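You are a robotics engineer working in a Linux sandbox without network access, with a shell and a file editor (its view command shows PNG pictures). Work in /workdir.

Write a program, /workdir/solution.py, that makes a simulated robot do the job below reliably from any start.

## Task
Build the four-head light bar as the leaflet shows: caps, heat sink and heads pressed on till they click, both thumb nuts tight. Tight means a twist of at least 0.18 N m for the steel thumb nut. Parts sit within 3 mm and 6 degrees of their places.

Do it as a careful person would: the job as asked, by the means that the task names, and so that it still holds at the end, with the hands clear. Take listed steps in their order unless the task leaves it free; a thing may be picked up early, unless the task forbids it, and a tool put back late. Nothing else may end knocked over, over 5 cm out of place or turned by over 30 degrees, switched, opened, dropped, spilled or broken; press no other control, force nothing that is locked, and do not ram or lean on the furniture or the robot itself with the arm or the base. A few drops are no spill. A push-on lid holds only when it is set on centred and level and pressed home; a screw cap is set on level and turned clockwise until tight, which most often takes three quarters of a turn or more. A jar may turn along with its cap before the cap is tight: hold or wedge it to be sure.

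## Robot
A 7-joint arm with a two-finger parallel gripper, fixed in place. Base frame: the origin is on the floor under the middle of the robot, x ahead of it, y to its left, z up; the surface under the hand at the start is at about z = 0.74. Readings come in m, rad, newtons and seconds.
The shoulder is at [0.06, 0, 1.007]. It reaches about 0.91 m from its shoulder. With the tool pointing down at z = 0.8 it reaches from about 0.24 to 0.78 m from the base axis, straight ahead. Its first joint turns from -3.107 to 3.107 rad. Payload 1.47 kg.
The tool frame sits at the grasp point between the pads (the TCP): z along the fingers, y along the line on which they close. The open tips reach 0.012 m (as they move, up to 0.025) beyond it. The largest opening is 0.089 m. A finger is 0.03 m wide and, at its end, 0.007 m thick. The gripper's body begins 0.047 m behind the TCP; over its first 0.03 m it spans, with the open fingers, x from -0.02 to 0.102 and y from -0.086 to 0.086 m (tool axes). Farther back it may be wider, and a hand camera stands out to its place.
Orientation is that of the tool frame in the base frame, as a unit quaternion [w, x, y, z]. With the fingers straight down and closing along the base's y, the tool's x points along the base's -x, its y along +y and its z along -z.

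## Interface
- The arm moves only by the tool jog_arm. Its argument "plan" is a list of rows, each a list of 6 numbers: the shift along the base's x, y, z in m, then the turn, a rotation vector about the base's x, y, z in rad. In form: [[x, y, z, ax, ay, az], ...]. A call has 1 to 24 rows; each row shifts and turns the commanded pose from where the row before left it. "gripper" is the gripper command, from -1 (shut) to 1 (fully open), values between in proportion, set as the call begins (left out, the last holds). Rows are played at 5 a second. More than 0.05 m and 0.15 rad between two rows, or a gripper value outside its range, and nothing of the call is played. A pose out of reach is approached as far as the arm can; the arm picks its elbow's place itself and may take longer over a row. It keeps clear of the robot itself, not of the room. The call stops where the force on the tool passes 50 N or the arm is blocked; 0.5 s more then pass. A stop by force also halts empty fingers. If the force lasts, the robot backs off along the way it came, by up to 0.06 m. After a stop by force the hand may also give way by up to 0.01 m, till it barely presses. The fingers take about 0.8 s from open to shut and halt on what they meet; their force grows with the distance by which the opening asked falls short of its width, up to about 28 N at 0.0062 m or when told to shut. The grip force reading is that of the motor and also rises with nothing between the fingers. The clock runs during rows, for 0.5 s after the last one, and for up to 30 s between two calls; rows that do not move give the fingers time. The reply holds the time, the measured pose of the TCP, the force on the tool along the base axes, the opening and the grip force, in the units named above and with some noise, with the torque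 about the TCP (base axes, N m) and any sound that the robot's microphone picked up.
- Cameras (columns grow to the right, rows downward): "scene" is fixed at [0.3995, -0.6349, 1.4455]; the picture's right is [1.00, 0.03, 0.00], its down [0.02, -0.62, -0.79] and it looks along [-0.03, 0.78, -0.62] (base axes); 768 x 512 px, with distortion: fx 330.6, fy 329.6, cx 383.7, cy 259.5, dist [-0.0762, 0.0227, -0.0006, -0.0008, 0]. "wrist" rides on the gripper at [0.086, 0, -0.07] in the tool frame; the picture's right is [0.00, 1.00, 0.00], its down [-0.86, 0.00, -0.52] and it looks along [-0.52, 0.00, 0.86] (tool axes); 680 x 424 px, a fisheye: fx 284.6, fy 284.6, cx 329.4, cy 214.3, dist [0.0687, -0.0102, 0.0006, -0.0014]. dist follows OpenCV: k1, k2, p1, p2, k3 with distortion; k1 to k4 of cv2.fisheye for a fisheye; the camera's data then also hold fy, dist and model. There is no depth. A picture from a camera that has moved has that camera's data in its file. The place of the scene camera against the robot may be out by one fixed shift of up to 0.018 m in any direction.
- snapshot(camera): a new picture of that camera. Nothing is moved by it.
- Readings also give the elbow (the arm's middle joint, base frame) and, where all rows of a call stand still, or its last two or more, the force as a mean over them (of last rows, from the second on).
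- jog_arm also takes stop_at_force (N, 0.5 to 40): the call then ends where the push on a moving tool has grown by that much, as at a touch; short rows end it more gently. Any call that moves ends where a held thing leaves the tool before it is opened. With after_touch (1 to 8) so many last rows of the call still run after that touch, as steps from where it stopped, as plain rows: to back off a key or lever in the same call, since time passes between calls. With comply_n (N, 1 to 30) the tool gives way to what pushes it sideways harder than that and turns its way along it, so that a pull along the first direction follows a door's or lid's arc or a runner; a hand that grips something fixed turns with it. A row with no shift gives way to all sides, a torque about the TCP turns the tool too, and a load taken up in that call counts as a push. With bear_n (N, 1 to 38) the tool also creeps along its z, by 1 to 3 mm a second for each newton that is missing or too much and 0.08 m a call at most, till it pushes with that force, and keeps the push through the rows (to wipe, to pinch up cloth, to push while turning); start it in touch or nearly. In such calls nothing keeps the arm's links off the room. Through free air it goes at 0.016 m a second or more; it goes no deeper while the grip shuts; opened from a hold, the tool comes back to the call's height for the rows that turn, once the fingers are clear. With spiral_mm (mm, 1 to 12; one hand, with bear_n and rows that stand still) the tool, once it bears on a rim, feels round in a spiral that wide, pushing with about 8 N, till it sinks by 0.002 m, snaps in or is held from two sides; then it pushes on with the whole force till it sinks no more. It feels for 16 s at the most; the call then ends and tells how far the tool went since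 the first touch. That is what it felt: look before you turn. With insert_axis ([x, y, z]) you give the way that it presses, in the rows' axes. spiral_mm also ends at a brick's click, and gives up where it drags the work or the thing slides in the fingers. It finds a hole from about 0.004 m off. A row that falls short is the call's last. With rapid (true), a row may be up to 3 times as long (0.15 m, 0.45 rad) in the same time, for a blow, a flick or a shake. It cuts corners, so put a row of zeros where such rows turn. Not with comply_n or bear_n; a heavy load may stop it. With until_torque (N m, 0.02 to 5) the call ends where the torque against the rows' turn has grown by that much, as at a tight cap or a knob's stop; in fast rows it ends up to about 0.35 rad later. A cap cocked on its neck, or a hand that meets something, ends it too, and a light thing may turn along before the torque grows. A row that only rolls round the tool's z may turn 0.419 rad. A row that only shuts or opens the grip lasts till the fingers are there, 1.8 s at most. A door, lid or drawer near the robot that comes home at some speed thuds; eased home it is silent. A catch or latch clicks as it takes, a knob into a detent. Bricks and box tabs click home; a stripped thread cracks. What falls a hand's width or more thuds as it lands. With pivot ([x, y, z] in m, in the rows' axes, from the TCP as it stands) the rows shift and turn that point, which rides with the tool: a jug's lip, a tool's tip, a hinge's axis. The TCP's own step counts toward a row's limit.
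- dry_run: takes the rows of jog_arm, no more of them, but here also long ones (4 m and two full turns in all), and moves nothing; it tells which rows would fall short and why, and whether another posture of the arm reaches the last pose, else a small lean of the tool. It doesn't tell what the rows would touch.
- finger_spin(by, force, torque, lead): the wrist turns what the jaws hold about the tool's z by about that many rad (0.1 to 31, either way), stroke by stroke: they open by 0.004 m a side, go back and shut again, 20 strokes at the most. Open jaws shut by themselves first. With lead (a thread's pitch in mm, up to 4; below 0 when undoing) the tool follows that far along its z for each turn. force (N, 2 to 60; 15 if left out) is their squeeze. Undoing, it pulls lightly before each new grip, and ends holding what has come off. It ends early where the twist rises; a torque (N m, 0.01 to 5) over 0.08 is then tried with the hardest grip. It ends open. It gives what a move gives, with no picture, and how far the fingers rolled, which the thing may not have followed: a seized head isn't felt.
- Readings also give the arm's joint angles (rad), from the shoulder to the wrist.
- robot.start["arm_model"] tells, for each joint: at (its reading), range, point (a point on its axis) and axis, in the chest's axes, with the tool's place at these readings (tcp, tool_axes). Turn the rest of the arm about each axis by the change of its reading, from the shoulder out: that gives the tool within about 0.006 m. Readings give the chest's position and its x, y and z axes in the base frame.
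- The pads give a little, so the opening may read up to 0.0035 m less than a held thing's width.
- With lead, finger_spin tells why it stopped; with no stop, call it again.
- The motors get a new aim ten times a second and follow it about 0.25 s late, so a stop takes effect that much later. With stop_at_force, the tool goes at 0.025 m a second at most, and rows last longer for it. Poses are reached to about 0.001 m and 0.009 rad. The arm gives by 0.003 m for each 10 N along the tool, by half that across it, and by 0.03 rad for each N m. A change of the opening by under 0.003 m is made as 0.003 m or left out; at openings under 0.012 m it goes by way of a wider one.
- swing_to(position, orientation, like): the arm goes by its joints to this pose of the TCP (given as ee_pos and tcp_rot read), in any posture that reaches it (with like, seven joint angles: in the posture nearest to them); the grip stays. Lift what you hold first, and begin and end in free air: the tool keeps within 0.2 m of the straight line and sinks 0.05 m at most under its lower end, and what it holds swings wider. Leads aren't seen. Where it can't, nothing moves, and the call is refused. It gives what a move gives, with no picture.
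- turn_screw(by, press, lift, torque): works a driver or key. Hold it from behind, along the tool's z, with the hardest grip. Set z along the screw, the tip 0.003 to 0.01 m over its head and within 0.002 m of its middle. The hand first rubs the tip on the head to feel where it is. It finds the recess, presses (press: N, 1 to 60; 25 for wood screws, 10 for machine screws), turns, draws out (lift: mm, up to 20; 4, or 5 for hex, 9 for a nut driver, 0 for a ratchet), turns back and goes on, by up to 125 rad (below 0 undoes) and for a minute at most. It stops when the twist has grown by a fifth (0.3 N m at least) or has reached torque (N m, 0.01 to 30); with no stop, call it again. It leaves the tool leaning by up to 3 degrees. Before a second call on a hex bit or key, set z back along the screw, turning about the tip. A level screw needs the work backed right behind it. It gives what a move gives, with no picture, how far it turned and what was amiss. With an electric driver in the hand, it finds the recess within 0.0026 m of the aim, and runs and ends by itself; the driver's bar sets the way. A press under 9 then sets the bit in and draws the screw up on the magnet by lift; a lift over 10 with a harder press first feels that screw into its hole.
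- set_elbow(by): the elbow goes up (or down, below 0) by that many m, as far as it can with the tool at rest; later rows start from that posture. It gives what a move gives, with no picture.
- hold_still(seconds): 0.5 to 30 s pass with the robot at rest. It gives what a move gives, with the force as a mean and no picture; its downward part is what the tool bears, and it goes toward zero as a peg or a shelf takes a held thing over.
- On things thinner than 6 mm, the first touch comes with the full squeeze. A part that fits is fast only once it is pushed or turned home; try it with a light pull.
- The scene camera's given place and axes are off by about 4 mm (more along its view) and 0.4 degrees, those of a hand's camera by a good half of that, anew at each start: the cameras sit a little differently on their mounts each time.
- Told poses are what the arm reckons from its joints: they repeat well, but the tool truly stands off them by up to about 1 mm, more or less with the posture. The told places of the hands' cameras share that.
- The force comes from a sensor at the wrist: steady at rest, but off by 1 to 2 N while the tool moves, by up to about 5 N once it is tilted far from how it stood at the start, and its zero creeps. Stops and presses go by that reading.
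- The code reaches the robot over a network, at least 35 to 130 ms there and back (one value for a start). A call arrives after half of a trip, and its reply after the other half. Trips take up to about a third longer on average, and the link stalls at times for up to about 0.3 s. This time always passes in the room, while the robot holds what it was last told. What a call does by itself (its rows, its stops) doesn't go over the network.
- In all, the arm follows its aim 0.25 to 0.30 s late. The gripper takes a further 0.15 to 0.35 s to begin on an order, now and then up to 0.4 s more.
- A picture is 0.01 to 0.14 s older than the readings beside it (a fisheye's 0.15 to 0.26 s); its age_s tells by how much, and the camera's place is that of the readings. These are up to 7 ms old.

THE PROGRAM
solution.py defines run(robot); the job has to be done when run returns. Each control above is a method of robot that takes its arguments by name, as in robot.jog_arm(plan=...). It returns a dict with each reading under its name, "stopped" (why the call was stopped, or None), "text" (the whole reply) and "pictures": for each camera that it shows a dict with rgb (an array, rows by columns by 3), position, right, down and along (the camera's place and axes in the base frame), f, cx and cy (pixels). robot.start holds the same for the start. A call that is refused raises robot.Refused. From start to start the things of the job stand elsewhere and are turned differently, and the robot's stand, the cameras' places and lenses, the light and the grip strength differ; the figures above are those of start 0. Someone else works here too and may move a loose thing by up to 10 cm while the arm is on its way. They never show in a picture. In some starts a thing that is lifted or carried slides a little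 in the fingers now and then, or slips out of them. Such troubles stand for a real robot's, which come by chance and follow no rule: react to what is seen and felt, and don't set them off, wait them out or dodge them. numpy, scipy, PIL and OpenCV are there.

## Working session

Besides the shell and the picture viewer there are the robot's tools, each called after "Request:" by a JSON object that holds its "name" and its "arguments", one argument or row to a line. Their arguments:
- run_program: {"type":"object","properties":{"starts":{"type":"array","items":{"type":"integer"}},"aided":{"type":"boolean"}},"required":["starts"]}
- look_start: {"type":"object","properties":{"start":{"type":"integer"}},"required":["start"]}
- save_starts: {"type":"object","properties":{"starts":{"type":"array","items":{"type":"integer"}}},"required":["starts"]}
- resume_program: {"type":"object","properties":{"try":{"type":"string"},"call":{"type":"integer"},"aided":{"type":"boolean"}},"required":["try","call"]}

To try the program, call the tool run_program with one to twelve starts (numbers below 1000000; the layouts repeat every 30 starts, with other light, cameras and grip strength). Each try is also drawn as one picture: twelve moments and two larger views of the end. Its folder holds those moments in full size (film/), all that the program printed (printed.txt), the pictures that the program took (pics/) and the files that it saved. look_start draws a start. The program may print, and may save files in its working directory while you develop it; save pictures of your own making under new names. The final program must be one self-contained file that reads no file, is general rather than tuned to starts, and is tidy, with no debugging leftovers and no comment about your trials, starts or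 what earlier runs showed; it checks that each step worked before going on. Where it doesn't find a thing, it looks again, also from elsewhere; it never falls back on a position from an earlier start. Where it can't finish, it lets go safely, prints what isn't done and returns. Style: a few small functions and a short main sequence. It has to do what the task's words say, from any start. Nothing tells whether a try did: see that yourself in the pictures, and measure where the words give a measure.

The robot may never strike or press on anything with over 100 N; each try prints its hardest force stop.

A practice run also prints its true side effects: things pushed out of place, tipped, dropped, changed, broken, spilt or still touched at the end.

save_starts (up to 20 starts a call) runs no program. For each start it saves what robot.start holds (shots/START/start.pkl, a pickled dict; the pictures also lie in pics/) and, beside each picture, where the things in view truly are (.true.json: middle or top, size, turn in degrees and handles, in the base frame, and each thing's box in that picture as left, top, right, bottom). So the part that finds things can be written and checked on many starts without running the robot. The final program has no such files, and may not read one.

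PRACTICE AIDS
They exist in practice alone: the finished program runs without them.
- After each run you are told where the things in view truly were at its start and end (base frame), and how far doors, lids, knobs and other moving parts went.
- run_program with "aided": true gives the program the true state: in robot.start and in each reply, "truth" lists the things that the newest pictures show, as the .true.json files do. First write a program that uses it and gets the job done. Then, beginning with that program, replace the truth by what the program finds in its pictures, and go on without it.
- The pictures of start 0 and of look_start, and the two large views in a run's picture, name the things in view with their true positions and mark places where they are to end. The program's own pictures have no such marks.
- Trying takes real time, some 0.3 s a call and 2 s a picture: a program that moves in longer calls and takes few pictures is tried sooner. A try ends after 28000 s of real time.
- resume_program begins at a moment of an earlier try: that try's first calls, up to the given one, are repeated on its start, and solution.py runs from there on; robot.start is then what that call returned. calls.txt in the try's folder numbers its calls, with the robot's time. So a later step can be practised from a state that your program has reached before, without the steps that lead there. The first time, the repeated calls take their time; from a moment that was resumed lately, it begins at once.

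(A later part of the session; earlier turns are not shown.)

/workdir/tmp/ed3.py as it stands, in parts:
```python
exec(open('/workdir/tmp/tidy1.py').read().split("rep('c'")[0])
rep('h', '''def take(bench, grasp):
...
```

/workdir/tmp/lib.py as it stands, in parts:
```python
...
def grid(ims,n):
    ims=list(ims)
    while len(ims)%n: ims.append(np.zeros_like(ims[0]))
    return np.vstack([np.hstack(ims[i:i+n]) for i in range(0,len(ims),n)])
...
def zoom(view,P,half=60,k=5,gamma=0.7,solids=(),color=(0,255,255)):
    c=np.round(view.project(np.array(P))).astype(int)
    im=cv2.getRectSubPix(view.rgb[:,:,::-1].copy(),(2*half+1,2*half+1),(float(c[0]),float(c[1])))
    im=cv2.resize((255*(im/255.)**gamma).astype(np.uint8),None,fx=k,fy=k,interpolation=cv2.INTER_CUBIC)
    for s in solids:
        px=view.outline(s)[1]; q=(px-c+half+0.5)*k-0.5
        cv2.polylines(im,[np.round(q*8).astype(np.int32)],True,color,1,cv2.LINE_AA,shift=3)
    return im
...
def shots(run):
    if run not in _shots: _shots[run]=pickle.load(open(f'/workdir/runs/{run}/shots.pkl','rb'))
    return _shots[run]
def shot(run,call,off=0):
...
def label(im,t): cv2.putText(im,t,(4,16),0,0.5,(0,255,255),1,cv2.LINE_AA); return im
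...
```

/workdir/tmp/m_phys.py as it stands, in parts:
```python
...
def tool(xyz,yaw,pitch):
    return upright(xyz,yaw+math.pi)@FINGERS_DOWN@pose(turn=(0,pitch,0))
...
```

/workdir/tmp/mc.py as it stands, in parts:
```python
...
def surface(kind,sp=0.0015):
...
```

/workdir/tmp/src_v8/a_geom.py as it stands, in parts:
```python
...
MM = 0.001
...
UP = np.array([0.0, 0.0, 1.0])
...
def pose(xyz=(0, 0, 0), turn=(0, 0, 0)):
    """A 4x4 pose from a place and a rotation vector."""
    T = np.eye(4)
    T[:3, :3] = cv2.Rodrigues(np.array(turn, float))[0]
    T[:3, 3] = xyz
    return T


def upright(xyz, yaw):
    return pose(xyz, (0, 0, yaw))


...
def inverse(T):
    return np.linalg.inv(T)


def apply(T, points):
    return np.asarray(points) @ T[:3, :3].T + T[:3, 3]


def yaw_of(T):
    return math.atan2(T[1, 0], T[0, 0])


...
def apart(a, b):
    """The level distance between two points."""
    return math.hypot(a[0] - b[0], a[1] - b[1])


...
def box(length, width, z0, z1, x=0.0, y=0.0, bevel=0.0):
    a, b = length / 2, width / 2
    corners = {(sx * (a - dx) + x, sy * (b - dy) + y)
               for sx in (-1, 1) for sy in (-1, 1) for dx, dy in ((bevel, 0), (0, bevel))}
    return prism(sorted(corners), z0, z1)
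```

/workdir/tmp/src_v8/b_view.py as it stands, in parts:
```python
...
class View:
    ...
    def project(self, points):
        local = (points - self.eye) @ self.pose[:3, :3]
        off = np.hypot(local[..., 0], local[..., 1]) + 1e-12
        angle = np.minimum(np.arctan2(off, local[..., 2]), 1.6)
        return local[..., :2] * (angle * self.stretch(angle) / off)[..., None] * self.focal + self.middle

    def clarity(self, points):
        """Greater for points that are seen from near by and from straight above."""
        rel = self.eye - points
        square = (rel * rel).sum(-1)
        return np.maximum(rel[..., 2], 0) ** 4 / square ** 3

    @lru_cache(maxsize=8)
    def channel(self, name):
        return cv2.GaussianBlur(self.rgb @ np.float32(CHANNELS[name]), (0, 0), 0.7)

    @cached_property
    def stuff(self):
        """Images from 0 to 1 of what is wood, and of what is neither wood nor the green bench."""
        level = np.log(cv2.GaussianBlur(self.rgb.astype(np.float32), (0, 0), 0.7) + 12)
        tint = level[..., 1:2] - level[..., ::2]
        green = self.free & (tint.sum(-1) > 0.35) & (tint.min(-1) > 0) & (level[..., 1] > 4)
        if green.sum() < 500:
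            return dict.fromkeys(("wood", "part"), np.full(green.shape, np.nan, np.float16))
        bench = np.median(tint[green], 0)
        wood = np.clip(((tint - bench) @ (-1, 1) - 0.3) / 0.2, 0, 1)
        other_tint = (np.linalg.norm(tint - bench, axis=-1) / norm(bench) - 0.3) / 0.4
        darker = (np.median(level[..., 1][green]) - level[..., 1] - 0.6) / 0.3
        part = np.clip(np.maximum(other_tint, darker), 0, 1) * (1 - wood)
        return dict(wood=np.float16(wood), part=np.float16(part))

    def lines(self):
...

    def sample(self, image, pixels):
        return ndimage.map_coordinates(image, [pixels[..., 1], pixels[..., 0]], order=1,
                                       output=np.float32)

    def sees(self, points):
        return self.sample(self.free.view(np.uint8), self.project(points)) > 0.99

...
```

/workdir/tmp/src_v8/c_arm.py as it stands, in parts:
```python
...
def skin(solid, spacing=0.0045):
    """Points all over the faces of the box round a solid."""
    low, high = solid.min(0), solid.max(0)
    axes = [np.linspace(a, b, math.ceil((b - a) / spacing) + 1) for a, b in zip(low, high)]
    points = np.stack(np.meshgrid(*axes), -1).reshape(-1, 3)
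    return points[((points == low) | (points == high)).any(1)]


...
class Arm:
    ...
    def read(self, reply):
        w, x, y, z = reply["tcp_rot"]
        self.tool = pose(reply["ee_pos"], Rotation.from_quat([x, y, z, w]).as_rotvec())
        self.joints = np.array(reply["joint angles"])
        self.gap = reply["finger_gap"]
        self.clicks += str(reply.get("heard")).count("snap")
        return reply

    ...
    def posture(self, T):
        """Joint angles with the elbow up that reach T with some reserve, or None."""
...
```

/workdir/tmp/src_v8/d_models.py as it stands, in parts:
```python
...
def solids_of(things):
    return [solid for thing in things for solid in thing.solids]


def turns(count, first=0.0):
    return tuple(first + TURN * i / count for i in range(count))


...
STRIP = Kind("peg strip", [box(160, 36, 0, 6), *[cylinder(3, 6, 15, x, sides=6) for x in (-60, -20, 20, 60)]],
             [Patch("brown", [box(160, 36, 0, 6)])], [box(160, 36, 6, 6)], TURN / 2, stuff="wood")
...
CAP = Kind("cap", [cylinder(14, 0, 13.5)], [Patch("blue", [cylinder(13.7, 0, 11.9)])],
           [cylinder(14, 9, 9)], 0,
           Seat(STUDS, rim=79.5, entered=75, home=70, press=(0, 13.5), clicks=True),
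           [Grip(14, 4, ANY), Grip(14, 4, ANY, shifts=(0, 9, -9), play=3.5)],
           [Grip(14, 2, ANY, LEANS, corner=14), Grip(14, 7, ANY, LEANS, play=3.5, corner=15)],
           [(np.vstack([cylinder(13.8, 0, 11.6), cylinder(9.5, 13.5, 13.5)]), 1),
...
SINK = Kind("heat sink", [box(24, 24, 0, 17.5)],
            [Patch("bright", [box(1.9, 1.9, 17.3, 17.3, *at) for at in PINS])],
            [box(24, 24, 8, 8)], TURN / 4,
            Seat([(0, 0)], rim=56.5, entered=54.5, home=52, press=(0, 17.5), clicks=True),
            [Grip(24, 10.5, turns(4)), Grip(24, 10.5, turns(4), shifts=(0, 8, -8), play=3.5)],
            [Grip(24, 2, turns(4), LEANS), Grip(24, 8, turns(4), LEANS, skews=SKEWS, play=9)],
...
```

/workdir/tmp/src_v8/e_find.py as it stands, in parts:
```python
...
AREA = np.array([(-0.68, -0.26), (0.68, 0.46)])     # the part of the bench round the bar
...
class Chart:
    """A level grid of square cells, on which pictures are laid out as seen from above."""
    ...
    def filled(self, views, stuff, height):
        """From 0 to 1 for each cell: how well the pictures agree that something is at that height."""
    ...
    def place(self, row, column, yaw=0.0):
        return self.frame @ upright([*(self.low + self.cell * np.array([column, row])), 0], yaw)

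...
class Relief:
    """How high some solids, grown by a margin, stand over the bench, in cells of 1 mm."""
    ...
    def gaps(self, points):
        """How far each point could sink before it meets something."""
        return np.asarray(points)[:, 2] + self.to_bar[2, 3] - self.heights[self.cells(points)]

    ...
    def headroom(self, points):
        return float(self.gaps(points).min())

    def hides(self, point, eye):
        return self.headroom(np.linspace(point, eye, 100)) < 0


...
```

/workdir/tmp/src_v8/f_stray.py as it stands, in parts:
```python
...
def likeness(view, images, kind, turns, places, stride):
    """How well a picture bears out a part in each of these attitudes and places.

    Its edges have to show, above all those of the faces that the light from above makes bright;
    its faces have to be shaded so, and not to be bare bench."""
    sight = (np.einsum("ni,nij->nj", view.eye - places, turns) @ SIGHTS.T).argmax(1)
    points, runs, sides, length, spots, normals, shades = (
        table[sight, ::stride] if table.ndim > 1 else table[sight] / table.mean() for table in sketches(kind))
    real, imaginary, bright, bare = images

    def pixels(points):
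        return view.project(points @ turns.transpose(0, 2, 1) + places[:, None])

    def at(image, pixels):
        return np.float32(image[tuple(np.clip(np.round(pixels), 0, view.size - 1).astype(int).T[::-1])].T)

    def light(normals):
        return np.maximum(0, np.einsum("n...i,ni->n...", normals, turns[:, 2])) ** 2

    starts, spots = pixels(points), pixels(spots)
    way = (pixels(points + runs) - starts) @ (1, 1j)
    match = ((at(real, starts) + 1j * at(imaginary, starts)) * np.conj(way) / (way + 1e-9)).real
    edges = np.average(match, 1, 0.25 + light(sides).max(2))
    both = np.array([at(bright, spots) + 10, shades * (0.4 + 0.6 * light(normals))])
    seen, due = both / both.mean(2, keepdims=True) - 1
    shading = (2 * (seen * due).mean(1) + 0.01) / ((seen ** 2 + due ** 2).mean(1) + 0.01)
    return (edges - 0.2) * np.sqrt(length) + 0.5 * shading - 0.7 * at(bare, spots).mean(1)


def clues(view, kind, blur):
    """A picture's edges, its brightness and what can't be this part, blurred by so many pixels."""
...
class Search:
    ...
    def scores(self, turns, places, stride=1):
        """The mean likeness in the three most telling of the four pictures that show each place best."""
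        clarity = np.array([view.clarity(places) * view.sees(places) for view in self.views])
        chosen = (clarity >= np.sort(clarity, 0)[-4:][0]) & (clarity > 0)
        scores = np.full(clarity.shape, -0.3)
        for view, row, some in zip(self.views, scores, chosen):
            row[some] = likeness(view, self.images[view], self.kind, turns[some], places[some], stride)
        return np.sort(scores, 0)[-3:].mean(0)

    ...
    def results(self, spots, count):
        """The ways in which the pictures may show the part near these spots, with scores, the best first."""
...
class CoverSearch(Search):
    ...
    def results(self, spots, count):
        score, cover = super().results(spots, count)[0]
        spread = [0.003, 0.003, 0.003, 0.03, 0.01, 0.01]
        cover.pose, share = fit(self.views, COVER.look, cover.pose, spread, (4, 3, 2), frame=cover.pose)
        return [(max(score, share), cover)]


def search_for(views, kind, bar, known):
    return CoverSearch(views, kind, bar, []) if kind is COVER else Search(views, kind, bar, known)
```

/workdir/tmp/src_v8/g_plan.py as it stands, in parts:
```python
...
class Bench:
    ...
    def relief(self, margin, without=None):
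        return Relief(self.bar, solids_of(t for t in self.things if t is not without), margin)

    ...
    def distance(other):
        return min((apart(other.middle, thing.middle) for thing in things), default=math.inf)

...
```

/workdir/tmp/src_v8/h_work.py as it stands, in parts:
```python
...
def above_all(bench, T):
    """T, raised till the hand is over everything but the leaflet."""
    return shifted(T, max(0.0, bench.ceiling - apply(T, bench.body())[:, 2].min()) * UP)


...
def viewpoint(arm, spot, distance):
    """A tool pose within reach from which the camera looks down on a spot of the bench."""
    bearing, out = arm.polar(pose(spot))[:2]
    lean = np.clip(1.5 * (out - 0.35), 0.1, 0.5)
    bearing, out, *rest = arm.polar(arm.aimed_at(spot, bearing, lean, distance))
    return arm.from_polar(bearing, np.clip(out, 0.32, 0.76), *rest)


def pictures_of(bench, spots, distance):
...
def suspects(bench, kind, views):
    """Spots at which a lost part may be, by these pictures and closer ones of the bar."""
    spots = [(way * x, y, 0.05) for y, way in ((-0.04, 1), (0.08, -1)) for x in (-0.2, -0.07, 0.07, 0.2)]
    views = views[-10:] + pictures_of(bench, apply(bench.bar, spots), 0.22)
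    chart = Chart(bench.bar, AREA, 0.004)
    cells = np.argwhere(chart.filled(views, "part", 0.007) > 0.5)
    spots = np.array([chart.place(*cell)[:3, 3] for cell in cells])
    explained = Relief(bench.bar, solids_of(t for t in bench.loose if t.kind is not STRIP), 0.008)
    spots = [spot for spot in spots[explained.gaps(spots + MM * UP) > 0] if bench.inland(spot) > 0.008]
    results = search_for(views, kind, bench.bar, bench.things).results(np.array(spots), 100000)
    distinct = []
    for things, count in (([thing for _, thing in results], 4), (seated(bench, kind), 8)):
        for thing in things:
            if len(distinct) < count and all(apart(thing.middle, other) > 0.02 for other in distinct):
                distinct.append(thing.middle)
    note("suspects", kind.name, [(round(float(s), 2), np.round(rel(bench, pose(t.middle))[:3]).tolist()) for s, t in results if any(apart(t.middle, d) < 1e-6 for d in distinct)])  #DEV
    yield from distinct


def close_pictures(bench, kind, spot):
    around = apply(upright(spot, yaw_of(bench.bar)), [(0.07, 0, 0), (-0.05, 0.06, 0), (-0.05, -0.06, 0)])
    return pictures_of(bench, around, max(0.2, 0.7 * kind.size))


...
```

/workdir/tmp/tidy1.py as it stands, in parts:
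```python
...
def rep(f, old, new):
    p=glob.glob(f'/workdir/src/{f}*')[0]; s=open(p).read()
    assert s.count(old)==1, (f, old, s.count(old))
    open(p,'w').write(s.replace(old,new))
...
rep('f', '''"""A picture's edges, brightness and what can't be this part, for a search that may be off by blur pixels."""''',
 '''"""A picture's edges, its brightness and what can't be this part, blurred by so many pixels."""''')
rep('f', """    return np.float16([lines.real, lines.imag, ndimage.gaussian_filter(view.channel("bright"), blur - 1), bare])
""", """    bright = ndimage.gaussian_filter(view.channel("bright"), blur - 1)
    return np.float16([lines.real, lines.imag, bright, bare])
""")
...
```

```bash
cd /workdir; export OMP_NUM_THREADS=1 OPENBLAS_NUM_THREADS=1; cat > tmp/e30.py <<'E'
exec(open('/workdir/tmp/tidy1.py').read().split("rep('c'")[0])
rep('e', '''    def hides(self, point, eye):
        return self.headroom(np.linspace(point, eye, 100)) < 0
''', '''    def hides(self, points, eye, steps=100):
        """Whether something stands between each point and the eye."""
        sights = points + np.multiply.outer(np.linspace(0, 1, steps + 1)[1:] ** 2, eye - points)
        return self.gaps(sights.reshape(-1, 3)).reshape(sights.shape[:-1]).min(0) < 0
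''')
rep('f', '''        clarity = np.array([view.clarity(places) * view.sees(places) for view in self.views])
''', '''        clarity = np.array([view.clarity(places) * view.sees(places) for view in self.views])
        for view, row in zip(self.views, clarity):
            row[row > 0] *= ~self.relief.hides(places[row > 0] + 0.002 * UP, view.eye, 20)
''')
E
python tmp/e30.py
cat > tmp/ev5.py <<'E'
exec(open('/workdir/tmp/lib.py').read())
import time,re
if len(sys.argv)>2: exec(open(sys.argv[2]).read())
def ctx(run,call,n):
    ss=[s['call'] for s in shots(run) if s['call']<=call][-n:]
    vs=[shot(run,c) for c in ss]; return vs
def show(v,res,k=1):
    out=[]
    for s,t in res:
        if all(apart(t.middle,o[1].middle)>0.02 for o in out): out.append((s,t))
        if len(out)>=k: break
    return [(round(float(s),2),np.round(apply(inverse(v.bar),t.middle)/MM).astype(int).tolist(),round(math.degrees(math.acos(min(1,t.pose[2,2]))))) for s,t in out]
def exam(run,call,kind,P):
    vs=ctx(run,call,3); v=vs[-1]; spot=apply(v.bar,np.array(P)*MM)
    S=search_for(vs,kind,v.bar,v.fitted+v.loose)
    return show(v,S.results(spot+skin(box(32,32,0,0),0.002),20000))
def susp(run,call,kind):
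    vs=ctx(run,call,18); v=vs[-1]; vs=vs[-18:]
    chart=Chart(v.bar,AREA,0.004); cells=np.argwhere(chart.filled(vs,"part",0.007)>0.5)
    spots=np.array([chart.place(*c)[:3,3] for c in cells])
    ex=Relief(v.bar,solids_of(t for t in v.loose if t.kind is not STRIP),0.008)
    spots=[s for s in spots[ex.gaps(spots+MM*UP)>0] if cv2.pointPolygonTest(v.s['state']['outline'],(float(s[0]),float(s[1])),True)>0.008]
    return show(v,search_for(vs,kind,v.bar,v.fitted+v.loose).results(np.array(spots),100000),5)
mode=sys.argv[1]
def lines(run,word,kn):
    for l in open(f'/workdir/runs/{run}/log.txt'):
        if f' {word} {kn} ' in l: yield int(l.split()[0][1:]),l
if mode in('sink','cap'):
    kind={'sink':SINK,'cap':CAP}[mode]
    cases={'sink':[(261,140),(261,242),(261,441),(262,526),(262,619),(263,135),(263,190),(263,244),(264,139),(264,214),(264,257),(264,310),(264,464),(265,188),(265,305),(265,485),(267,113),(267,193),(267,496),(267,589),(268,344),(268,600)],
           'cap':[(260,219),(263,346),(265,933),(266,333),(267,1055),(274,411),(274,560),(260,330)]}[mode]
    for st,call in cases:
        run=f'025_start{st}'; c,l=min(lines(run,'examine',kind.name),key=lambda x:abs(x[0]-call))
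        P=eval(re.search(r'\[.*?\]',l).group()); old=re.search(r'\[\((.*?)\)',l).group(1)
        print(st,c,P,'old',old,'new',exam(run,c,kind,P),flush=True)
if mode in('ssink','scap'):
    kind={'ssink':SINK,'scap':CAP}[mode]
    for st,call in {'ssink':[(261,224),(262,610),(267,580),(265,569)],'scap':[(260,303),(266,426),(267,1139),(265,1077)]}[mode]:
        t=time.time(); print(st,call,susp(f'025_start{st}',call,kind),round(time.time()-t),flush=True)
E
(python tmp/ev5.py cap; python tmp/ev5.py scap) > tmp/o1.txt 2>&1 & (python tmp/ev5.py sink) > tmp/o2.txt 2>&1; wait; cat tmp/o1.txt tmp/o2.txt
```

```text
260 219 [182.0, -5.0, 50.0] old 0.2, [181.0, -5.0, 46.0], 4, True new [(0.35, [181, -5, 46], 4)]
263 346 [170.0, -3.0, 56.0] old 0.07, [181.0, -13.0, 46.0], 5, True new [(0.27, [181, -13, 48], 20)]
265 933 [101.0, -60.0, 10.0] old 0.07, [101.0, -61.0, 6.0], 1, True new [(0.19, [101, -61, 6], 5)]
266 333 [215.0, -60.0, 10.0] old 0.03, [216.0, -61.0, 6.0], 4, True new [(0.2, [215, -61, 6], 3)]
267 1055 [224.0, -60.0, 10.0] old 0.06, [225.0, -61.0, 6.0], 7, True new [(0.2, [225, -61, 6], 6)]
274 411 [-68.0, -5.0, 50.0] old -0.33, [-52.0, -1.0, 112.0], 4, True new [(-0.3, [-51, -15, 55], 88)]
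274 560 [2.0, -63.0, 10.0] old 0.05, [3.0, -63.0, 8.0], 103, True new [(0.16, [3, -63, 9], 101)]
260 330 [-12.0, -57.0, 10.0] old 0.31, [-2.0, -95.0, 14.0], 6, True new [(-0.22, [-27, -55, 47], 70)]
260 303 [(0.19, [181, -5, 47], 5), (0.08, [-52, -58, 44], 20), (0.05, [15, -57, 45], 10), (0.03, [-14, -55, 46], 77), (-0.1, [54, 13, 113], 6)] 38
266 426 [(0.69, [216, -60, 7], 17), (-0.07, [110, -2, 82], 27), (-0.09, [177, 42, 48], 87), (-0.1, [186, -4, 91], 90), (-0.11, [186, 21, 92], 91)] 42
267 1139 [(0.2, [225, -61, 7], 13), (-0.08, [108, -53, 73], 30), (-0.11, [114, 4, 83], 176), (-0.13, [63, -1, 113], 11), (-0.14, [-64, 11, 112], 68)] 37
265 1077 [(0.09, [101, -60, 7], 14), (0.03, [48, -133, 58], 23), (-0.05, [-10, -40, 49], 113), (-0.11, [109, 0, 83], 36), (-0.11, [59, 45, 47], 88)] 39
261 140 [-60.0, -71.0, 10.0] old 0.2, [-61.0, -70.0, 16.0], 56, True new [(0.16, [-60, -73, 11], 91)]
261 242 [171.0, -33.0, 50.0] old 0.26, [169.0, -24.0, 57.0], 173, True new [(0.24, [170, -24, 58], 173)]
261 441 [-177.0, 26.0, 50.0] old 0.29, [-184.0, 38.0, 101.0], 163, True new [(0.23, [-189, 38, 101], 175)]
262 526 [141.0, -65.0, 10.0] old 0.15, [140.0, -29.0, 50.0], 176, True new [(0.12, [146, -28, 55], 135)]
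262 619 [220.0, 36.0, 95.0] old 0.35, [216.0, 38.0, 98.0], 162, True new [(0.36, [216, 38, 99], 161)]
263 135 [-48.0, -68.0, 10.0] old 0.09, [-62.0, -34.0, 56.0], 130, True new [(0.12, [-62, -32, 55], 133)]
263 190 [-158.0, -66.0, 10.0] old 0.38, [-180.0, -69.0, 14.0], 81, True new [(0.31, [-177, -70, 14], 82)]
263 244 [-68.0, -74.0, 10.0] old 0.13, [-62.0, -67.0, 10.0], 1, True new [(0.17, [-62, -67, 9], 4)]
264 139 [69.0, 28.0, 50.0] old 0.52, [58.0, 40.0, 51.0], 93, True new [(0.53, [57, 40, 52], 91)]
264 214 [175.0, 13.0, 50.0] old 0.29, [174.0, 26.0, 54.0], 157, True new [(0.28, [174, 49, 56], 91)]
264 257 [174.0, 26.0, 50.0] old 0.5, [169.0, 54.0, 53.0], 94, True new [(0.57, [173, 56, 52], 91)]
264 310 [20.0, -135.0, 10.0] old 0.75, [26.0, -134.0, 9.0], 179, True new [(0.75, [26, -134, 9], 178)]
264 464 [-49.0, -67.0, 10.0] old 0.64, [-52.0, -71.0, 16.0], 90, True new [(0.64, [-54, -72, 14], 88)]
265 188 [247.0, -151.0, 10.0] old 0.27, [247.0, -150.0, 9.0], 2, True new [(0.27, [247, -150, 9], 3)]
265 305 [-174.0, -15.0, 50.0] old 0.35, [-171.0, -27.0, 52.0], 172, True new [(0.35, [-171, -27, 52], 170)]
265 485 [-82.0, -66.0, 10.0] old 0.24, [-79.0, -66.0, 17.0], 98, True new [(0.23, [-79, -67, 17], 96)]
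267 113 [-97.0, -63.0, 10.0] old 0.72, [-96.0, -88.0, 16.0], 177, True new [(0.72, [-96, -88, 15], 177)]
267 193 [72.0, -65.0, 10.0] old 0.47, [72.0, -71.0, 17.0], 90, True new [(0.51, [71, -73, 14], 80)]
267 496 [-174.0, -100.0, 16.0] old 0.2, [-175.0, -98.0, 14.0], 179, True new [(0.2, [-176, -97, 15], 175)]
267 589 [181.0, 39.0, 50.0] old 0.3, [171.0, 39.0, 50.0], 164, True new [(0.31, [171, 39, 51], 163)]
268 344 [177.0, 4.0, 50.0] old 0.34, [177.0, -9.0, 58.0], 91, True new [(0.34, [179, -8, 61], 92)]
268 601 [-102.0, -63.0, 10.0] old 0.12, [-103.0, -21.0, 89.0], 129, True new [(0.11, [-110, -30, 82], 153)]
```

```bash
cd /workdir; export OMP_NUM_THREADS=1 OPENBLAS_NUM_THREADS=1; cat > tmp/v2.py <<'E'
exec(open('/workdir/tmp/lib.py').read())
ims=[]
for run,call,P in (('025_start260',219,(181,-5,46)),('025_start263',346,(181,-13,46)),('025_start265',933,(101,-61,6)),('025_start267',1055,(225,-61,6)),('025_start274',411,(-68,-5,46)),('025_start274',560,(3,-63,7))):
    ss=[s['call'] for s in shots(run) if s['call']<=call][-3:]
    for c in ss:
        v=shot(run,c); p=apply(v.bar,np.array(P)*MM)
        im=zoom(v,p,half=40,k=3)
        b=clues(v,CAP,1)[3].astype(np.float32); v2=shot(run,c); v2.rgb=np.dstack([np.uint8(255*b)]*3)
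        ims.append(label(im,f'{run[-3:]} {np.round(apply(inverse(v.bar),v.eye)/MM-P).astype(int)}')); ims.append(zoom(v2,p,half=40,k=3))
cv2.imwrite('/workdir/tmp/v2.png',grid(ims,6))
E
python tmp/v2.py
```

```text
(no output)
```

View /workdir/tmp/v2.png

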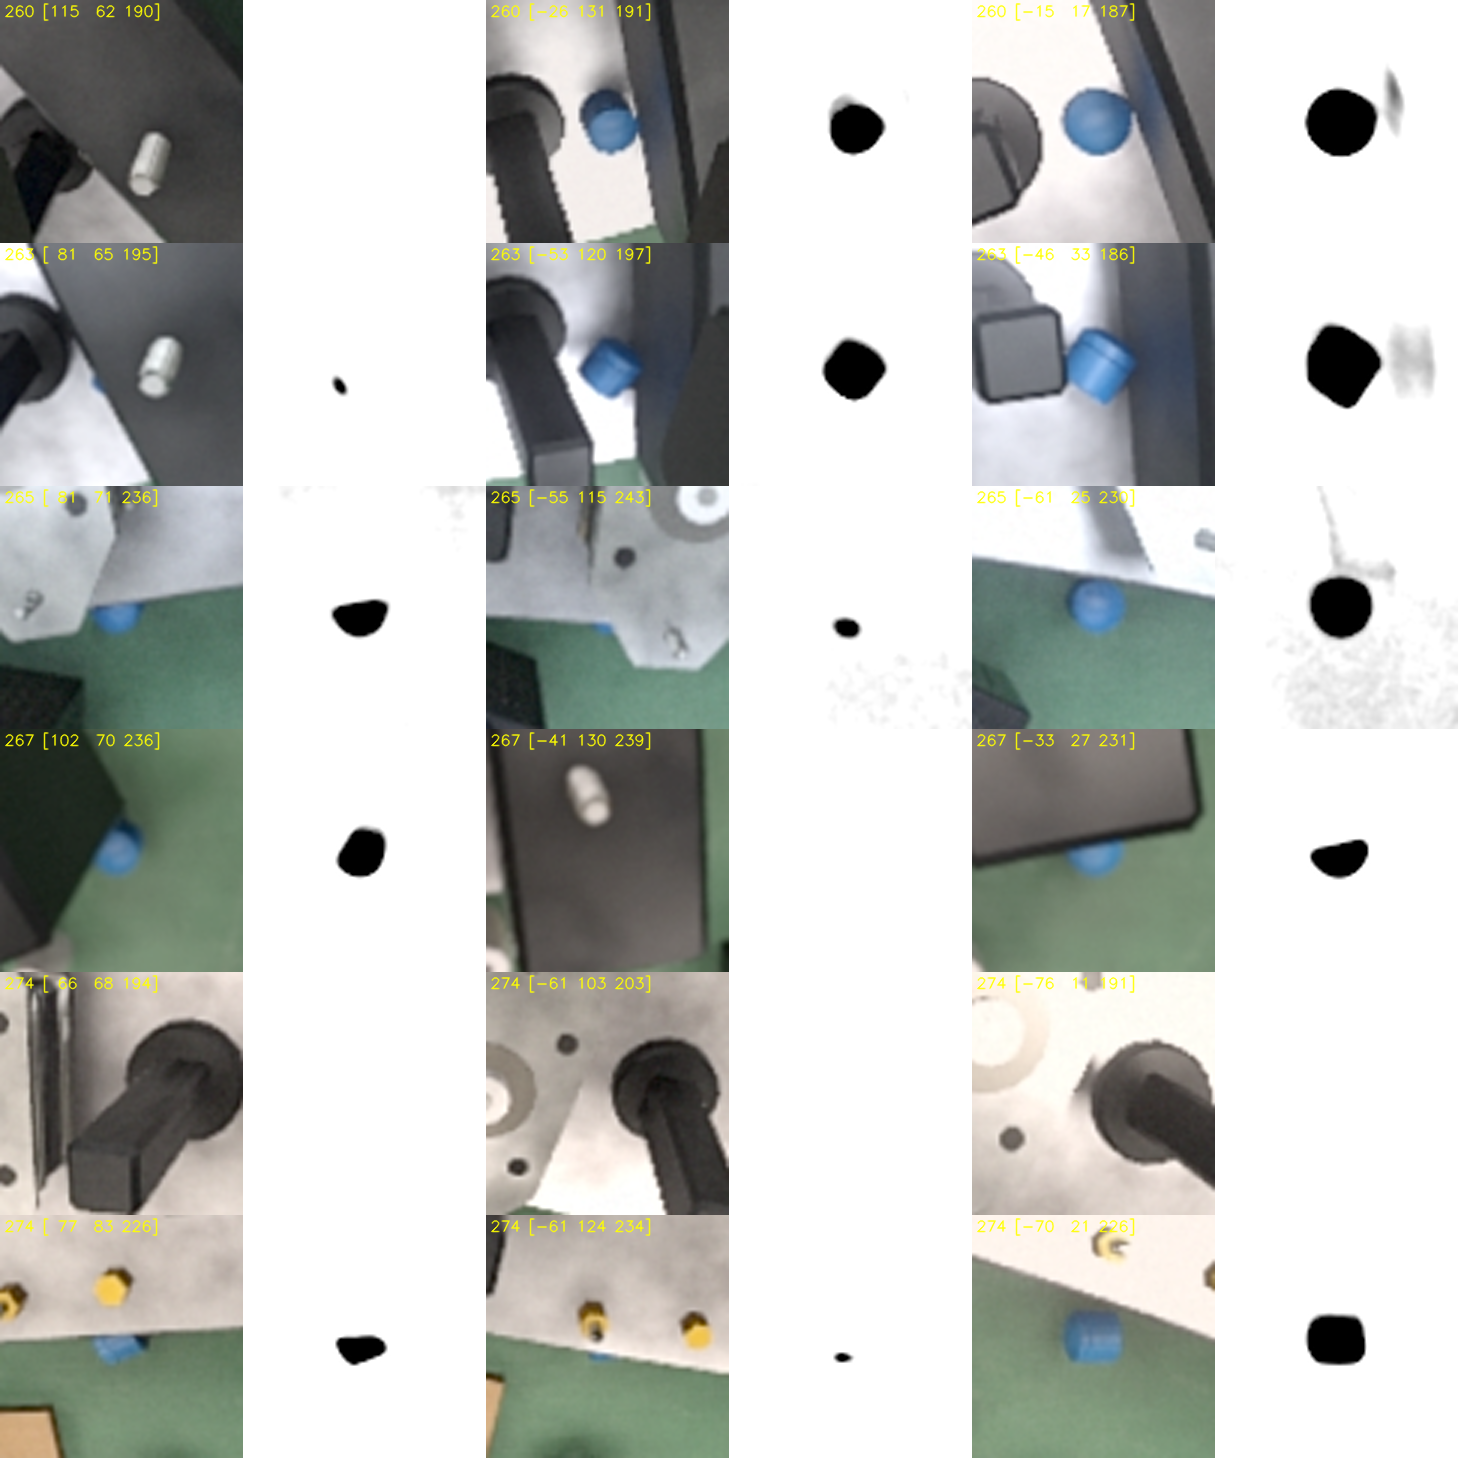

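```bash
cd /workdir; export OMP_NUM_THREADS=1 OPENBLAS_NUM_THREADS=1; cat > tmp/v2.py <<'E'
exec(open('/workdir/tmp/lib.py').read())
def rough(view):
    level=np.log(view.channel("bright")+40)
    fine=ndimage.gaussian_filter(abs(level-ndimage.median_filter(level,7)),2)
    return ndimage.grey_opening(fine,9)
ims=[]
for run,call,P in (('025_start261',140,(-60,-71,8)),('025_start262',526,(141,-65,10)),('025_start267',496,(-174,-100,14)),('025_start265',485,(-82,-66,12)),('025_start262',619,(200,30,90)),('025_start265',305,(-171,-27,52))):
    ss=[s['call'] for s in shots(run) if s['call']<=call][-3:]
    for c in ss:
        v=shot(run,c); p=apply(v.bar,np.array(P)*MM)
        im=zoom(v,p,half=60,k=2)
        b=rough(v); px=np.round(v.project(p)).astype(int); v2=shot(run,c); v2.rgb=np.dstack([np.uint8(np.clip(255*b/0.08,0,255))]*3)
        ims.append(label(im,f'{run[-3:]}')); ims.append(label(zoom(v2,p,half=60,k=2,gamma=1),f'{b[px[1],px[0]]:.3f}'))
cv2.imwrite('/workdir/tmp/v2.png',grid(ims,6))
E
python tmp/v2.py
```

```text
(no output)
```

View /workdir/tmp/v2.png

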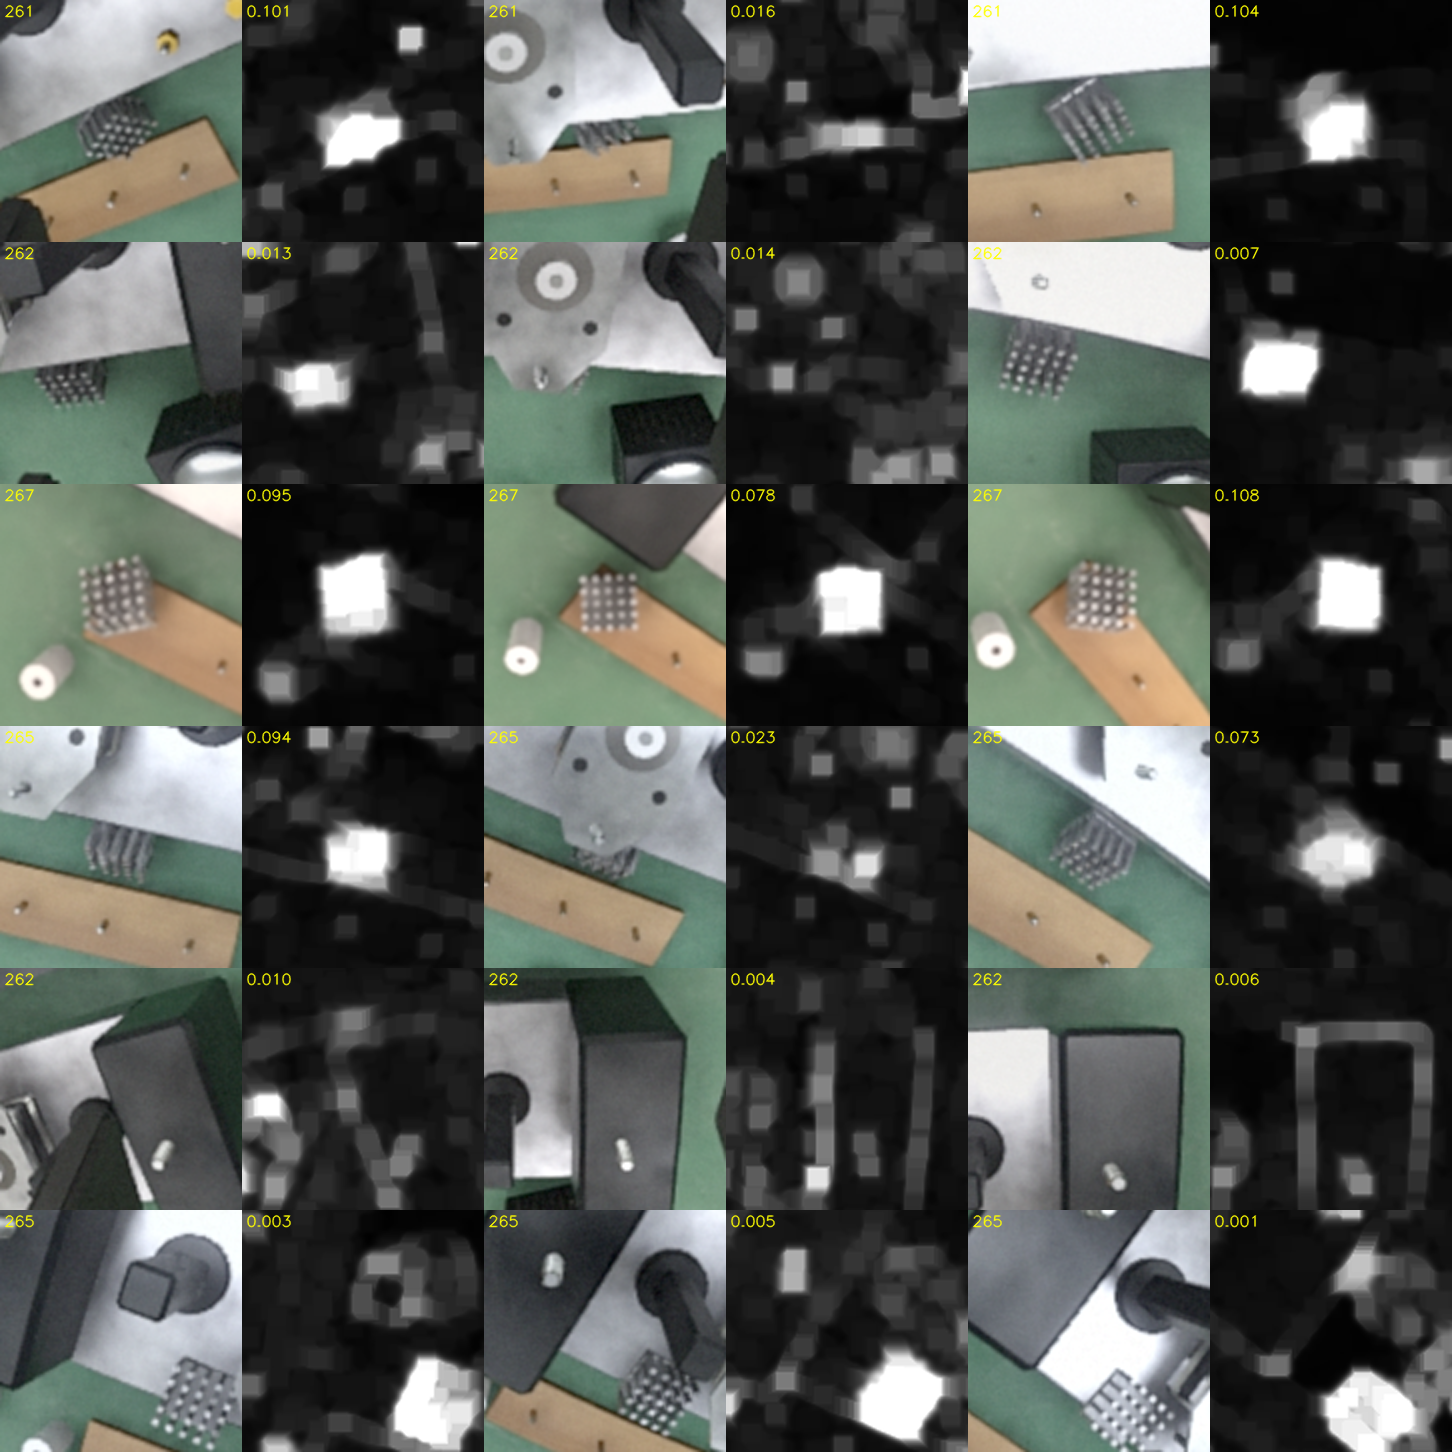

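```bash
cd /workdir; export OMP_NUM_THREADS=1 OPENBLAS_NUM_THREADS=1; cat > tmp/e31.py <<'E'
exec(open('/workdir/tmp/tidy1.py').read().split("rep('c'")[0])
rep('b', '''    def sample(self, image, pixels):''', '''    @cached_property
    def mottled(self):
        """An image from 0 to 1 of where there is a fine pattern, such as a field of pins."""
        grey = self.channel("bright")
        fine = abs(np.log((grey + 40) / (cv2.medianBlur(np.uint8(grey + 0.5), 7) + 40.0)))
        return np.float16(np.clip(ndimage.grey_opening(ndimage.gaussian_filter(fine, 2), 9) / 0.03 - 1, 0, 1))

    def sample(self, image, pixels):''')
rep('f', '''    its faces have to be shaded so, and not to be bare bench."""''', '''    its faces have to be shaded so, and not to be bare bench. Pins show from all sides but below."""''')
rep('f', '''    real, imaginary, bright, bare = images''', '''    real, imaginary, bright, bare, pins = images''')
rep('f', '''    return (edges - 0.2) * np.sqrt(length) + 0.5 * shading - 0.7 * at(bare, spots).mean(1)''',
 '''    surface = 0.5 * at(pins, spots) * np.sign(normals[..., 2] + 0.9) - 0.7 * at(bare, spots)
    return (edges - 0.2) * np.sqrt(length) + 0.5 * shading + surface.mean(1)''')
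rep('f', '''    """A picture's edges, its brightness and what can't be this part, blurred by so many pixels."""''',
 '''    """A picture's edges and brightness, blurred by some pixels; what can't be this part; and its pins."""''')
rep('f', '''    return np.float16([lines.real, lines.imag, bright, bare])''', '''    return np.float16([lines.real, lines.imag, bright, bare, view.mottled if kind is SINK else 0 * bare])''')
E
python tmp/e31.py
(python tmp/ev5.py ssink) > tmp/o1.txt 2>&1 & (python tmp/ev5.py sink) > tmp/o2.txt 2>&1; wait; cat tmp/o1.txt tmp/o2.txt
```

```text
261 224 [(0.46, [-60, -72, 13], 83), (0.32, [-181, 36, 103], 160), (0.29, [171, -32, 52], 177), (0.27, [131, 29, 83], 165), (0.26, [-166, -15, 116], 178)] 60
262 610 [(0.42, [118, -67, 14], 86), (0.36, [176, -15, 58], 176), (0.33, [219, 37, 104], 161), (0.3, [-44, 38, 51], 163), (0.3, [-67, 37, 50], 170)] 53
267 580 [(0.51, [-175, -95, 23], 54), (0.34, [-176, -22, 51], 171), (0.33, [177, -15, 59], 176), (0.28, [36, 37, 55], 143), (0.25, [190, 26, 98], 174)] 41
265 569 [(0.8, [-82, -72, 12], 109), (0.35, [220, 36, 95], 166), (0.32, [36, 37, 50], 169), (0.3, [-38, 37, 48], 171), (0.29, [175, -9, 56], 174)] 38
261 140 [-60.0, -71.0, 10.0] old 0.2, [-61.0, -70.0, 16.0], 56, True new [(0.57, [-60, -71, 15], 51)]
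261 242 [171.0, -33.0, 50.0] old 0.26, [169.0, -24.0, 57.0], 173, True new [(0.26, [168, -25, 54], 177)]
261 441 [-177.0, 26.0, 50.0] old 0.29, [-184.0, 38.0, 101.0], 163, True new [(0.22, [-183, 38, 94], 171)]
262 526 [141.0, -65.0, 10.0] old 0.15, [140.0, -29.0, 50.0], 176, True new [(0.29, [119, -69, 15], 94)]
262 619 [220.0, 36.0, 95.0] old 0.35, [216.0, 38.0, 98.0], 162, True new [(0.36, [216, 37, 100], 159)]
263 135 [-48.0, -68.0, 10.0] old 0.09, [-62.0, -34.0, 56.0], 130, True new [(0.44, [-47, -69, 10], 1)]
263 190 [-158.0, -66.0, 10.0] old 0.38, [-180.0, -69.0, 14.0], 81, True new [(0.6, [-182, -70, 14], 77)]
263 244 [-68.0, -74.0, 10.0] old 0.13, [-62.0, -67.0, 10.0], 1, True new [(0.64, [-62, -67, 9], 1)]
264 139 [69.0, 28.0, 50.0] old 0.52, [58.0, 40.0, 51.0], 93, True new [(0.75, [57, 40, 51], 91)]
264 214 [175.0, 13.0, 50.0] old 0.29, [174.0, 26.0, 54.0], 157, True new [(0.8, [172, 57, 54], 89)]
264 257 [174.0, 26.0, 50.0] old 0.5, [169.0, 54.0, 53.0], 94, True new [(0.98, [172, 55, 53], 84)]
264 310 [20.0, -135.0, 10.0] old 0.75, [26.0, -134.0, 9.0], 179, True new [(0.75, [26, -134, 8], 178)]
264 464 [-49.0, -67.0, 10.0] old 0.64, [-52.0, -71.0, 16.0], 90, True new [(1.02, [-53, -75, 15], 72)]
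265 188 [247.0, -151.0, 10.0] old 0.27, [247.0, -150.0, 9.0], 2, True new [(0.75, [247, -150, 10], 3)]
265 305 [-174.0, -15.0, 50.0] old 0.35, [-171.0, -27.0, 52.0], 172, True new [(0.37, [-141, -37, 57], 39)]
265 485 [-82.0, -66.0, 10.0] old 0.24, [-79.0, -66.0, 17.0], 98, True new [(0.54, [-78, -66, 15], 96)]
267 113 [-97.0, -63.0, 10.0] old 0.72, [-96.0, -88.0, 16.0], 177, True new [(0.71, [-96, -88, 16], 178)]
267 193 [72.0, -65.0, 10.0] old 0.47, [72.0, -71.0, 17.0], 90, True new [(0.87, [72, -74, 13], 82)]
267 496 [-174.0, -100.0, 16.0] old 0.2, [-175.0, -98.0, 14.0], 179, True new [(0.68, [-176, -96, 21], 31)]
267 589 [181.0, 39.0, 50.0] old 0.3, [171.0, 39.0, 50.0], 164, True new [(0.3, [171, 39, 50], 163)]
268 344 [177.0, 4.0, 50.0] old 0.34, [177.0, -9.0, 58.0], 91, True new [(0.73, [177, -4, 61], 91)]
268 601 [-102.0, -63.0, 10.0] old 0.12, [-103.0, -21.0, 89.0], 129, True new [(0.1, [-108, -21, 91], 133)]
```

```bash
cd /workdir; export OMP_NUM_THREADS=1 OPENBLAS_NUM_THREADS=1; cat > tmp/e32.py <<'E'
exec(open('/workdir/tmp/tidy1.py').read().split("rep('c'")[0])
rep('h', '''    around = apply(upright(spot, yaw_of(bench.bar)), [(0.07, 0, 0), (-0.05, 0.06, 0), (-0.05, -0.06, 0)])
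    return pictures_of(bench, around, max(0.2, 0.7 * kind.size))
''', '''    """Three pictures of a spot, from places round it that are well apart and have little in their way."""
    arm, relief, patch = bench.arm, bench.relief(0), spot + skin(box(24, 24, 0, 0))

    def blindness(eye):
        T = above_all(bench, viewpoint(arm, eye, 0))
        _, down, ahead = apply(inverse(T @ arm.camera), spot)
        hidden = relief.hides(patch, (T @ arm.camera)[:3, 3]).mean()
        return hidden + 4 * max(0, abs(down) / ahead - 0.5) + (arm.posture(T) is None)

    ring = [apply(upright(spot, yaw), (far, 0, max(0.2, 0.7 * kind.size)))
            for far in (0.08, 0.04) for yaw in turns(12)]
    costs, eyes = np.array([blindness(eye) for eye in ring]), []
    for _ in range(3):
        spread = np.array([min([0.12] + [apart(eye, other) for other in eyes]) for eye in ring])
        eyes.append(ring[np.argmin(costs - 4 * spread)])
    return pictures_of(bench, eyes, 0)
''')
rep('h', '''    spots = [(way * x, y, 0.05) for y, way in ((-0.04, 1), (0.08, -1)) for x in (-0.2, -0.07, 0.07, 0.2)]
    views = views[-10:] + pictures_of(bench, apply(bench.bar, spots), 0.22)
''', '''    eyes = [(way * x, -way * 0.07, 0.255) for way in (1, -1) for x in (-0.2, -0.07, 0.07, 0.2)]
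    views = views[-10:] + pictures_of(bench, apply(bench.bar, eyes), 0)
''')
rep('h', '''    """A tool pose within reach from which the camera looks down on a spot of the bench."""''',
 '''    """A tool pose within reach from which the camera looks down on a spot from that distance."""''')
E
python tmp/e32.py; cat tmp/p4.py | head -30
cat > tmp/v2.py <<'E'
exec(open('/workdir/tmp/lib.py').read())
ims=[]
for run,call,kind in (('025_start264',471,SINK),('025_start267',202,SINK),('025_start267',313,SINK),('025_start266',722,CAP),('025_start260',644,CAP),('025_start264',317,SINK)):
    ss=[s['call'] for s in shots(run) if s['call']<=call]
    v=shot(run,ss[-1]); t=min((t for t in v.loose if t.kind is kind),key=lambda t:apart(t.middle,v.tool[:3,3]))
    ims.append(label(zoom(v,t.middle,half=90,k=2,solids=t.solids),f'{run[-3:]} {ss[-1]}'))
    for c in ss[-3:-1]:
        v=shot(run,c); ims.append(label(zoom(v,t.middle,half=36,k=5,solids=t.solids)[:362,:362],f'{run[-3:]} {c}'))
cv2.imwrite('/workdir/tmp/v2.png',grid(ims,3)[:1086]);cv2.imwrite('/workdir/tmp/v3.png',grid(ims,3)[1086:])
E
python tmp/v2.py; python - <<'E'
import cv2,numpy as np
a=cv2.imread('/workdir/tmp/v2.png');b=cv2.imread('/workdir/tmp/v3.png');cv2.imwrite('/workdir/tmp/v2.png',cv2.resize(np.hstack([a,b]),None,fx=0.8,fy=0.8,interpolation=cv2.INTER_AREA))
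E
```

```text
import sys; argv=sys.argv; sys.argv=['','']
exec(open('/workdir/tmp/mc.py').read())
def one(a):
    run,call,name=a
    v=shot(run,call); arm=Arm(types.SimpleNamespace(start=pickle.load(open(f"/workdir/runs/{run}/start.pkl",'rb'))))
    b=Bench(arm,v.fitted,v.loose,outline=v.s['state']['outline']); th=[t for t in b.loose if t.kind.name==name]
    g=fitting_grasp(b,[t for t in th if not t.astray]) or parking_grasp(b,th)
    return run,[describe(b,t) for t in th],g and (g.thing.kind.name,g.grip,g.lean,g.skew,g.cost)
with Pool(2) as p:
    for r in p.map(one,[('024_start251',380,'sleeve'),('024_start254',290,'sleeve'),('024_start256',370,'cap')]): print(str(r)[:420])
```

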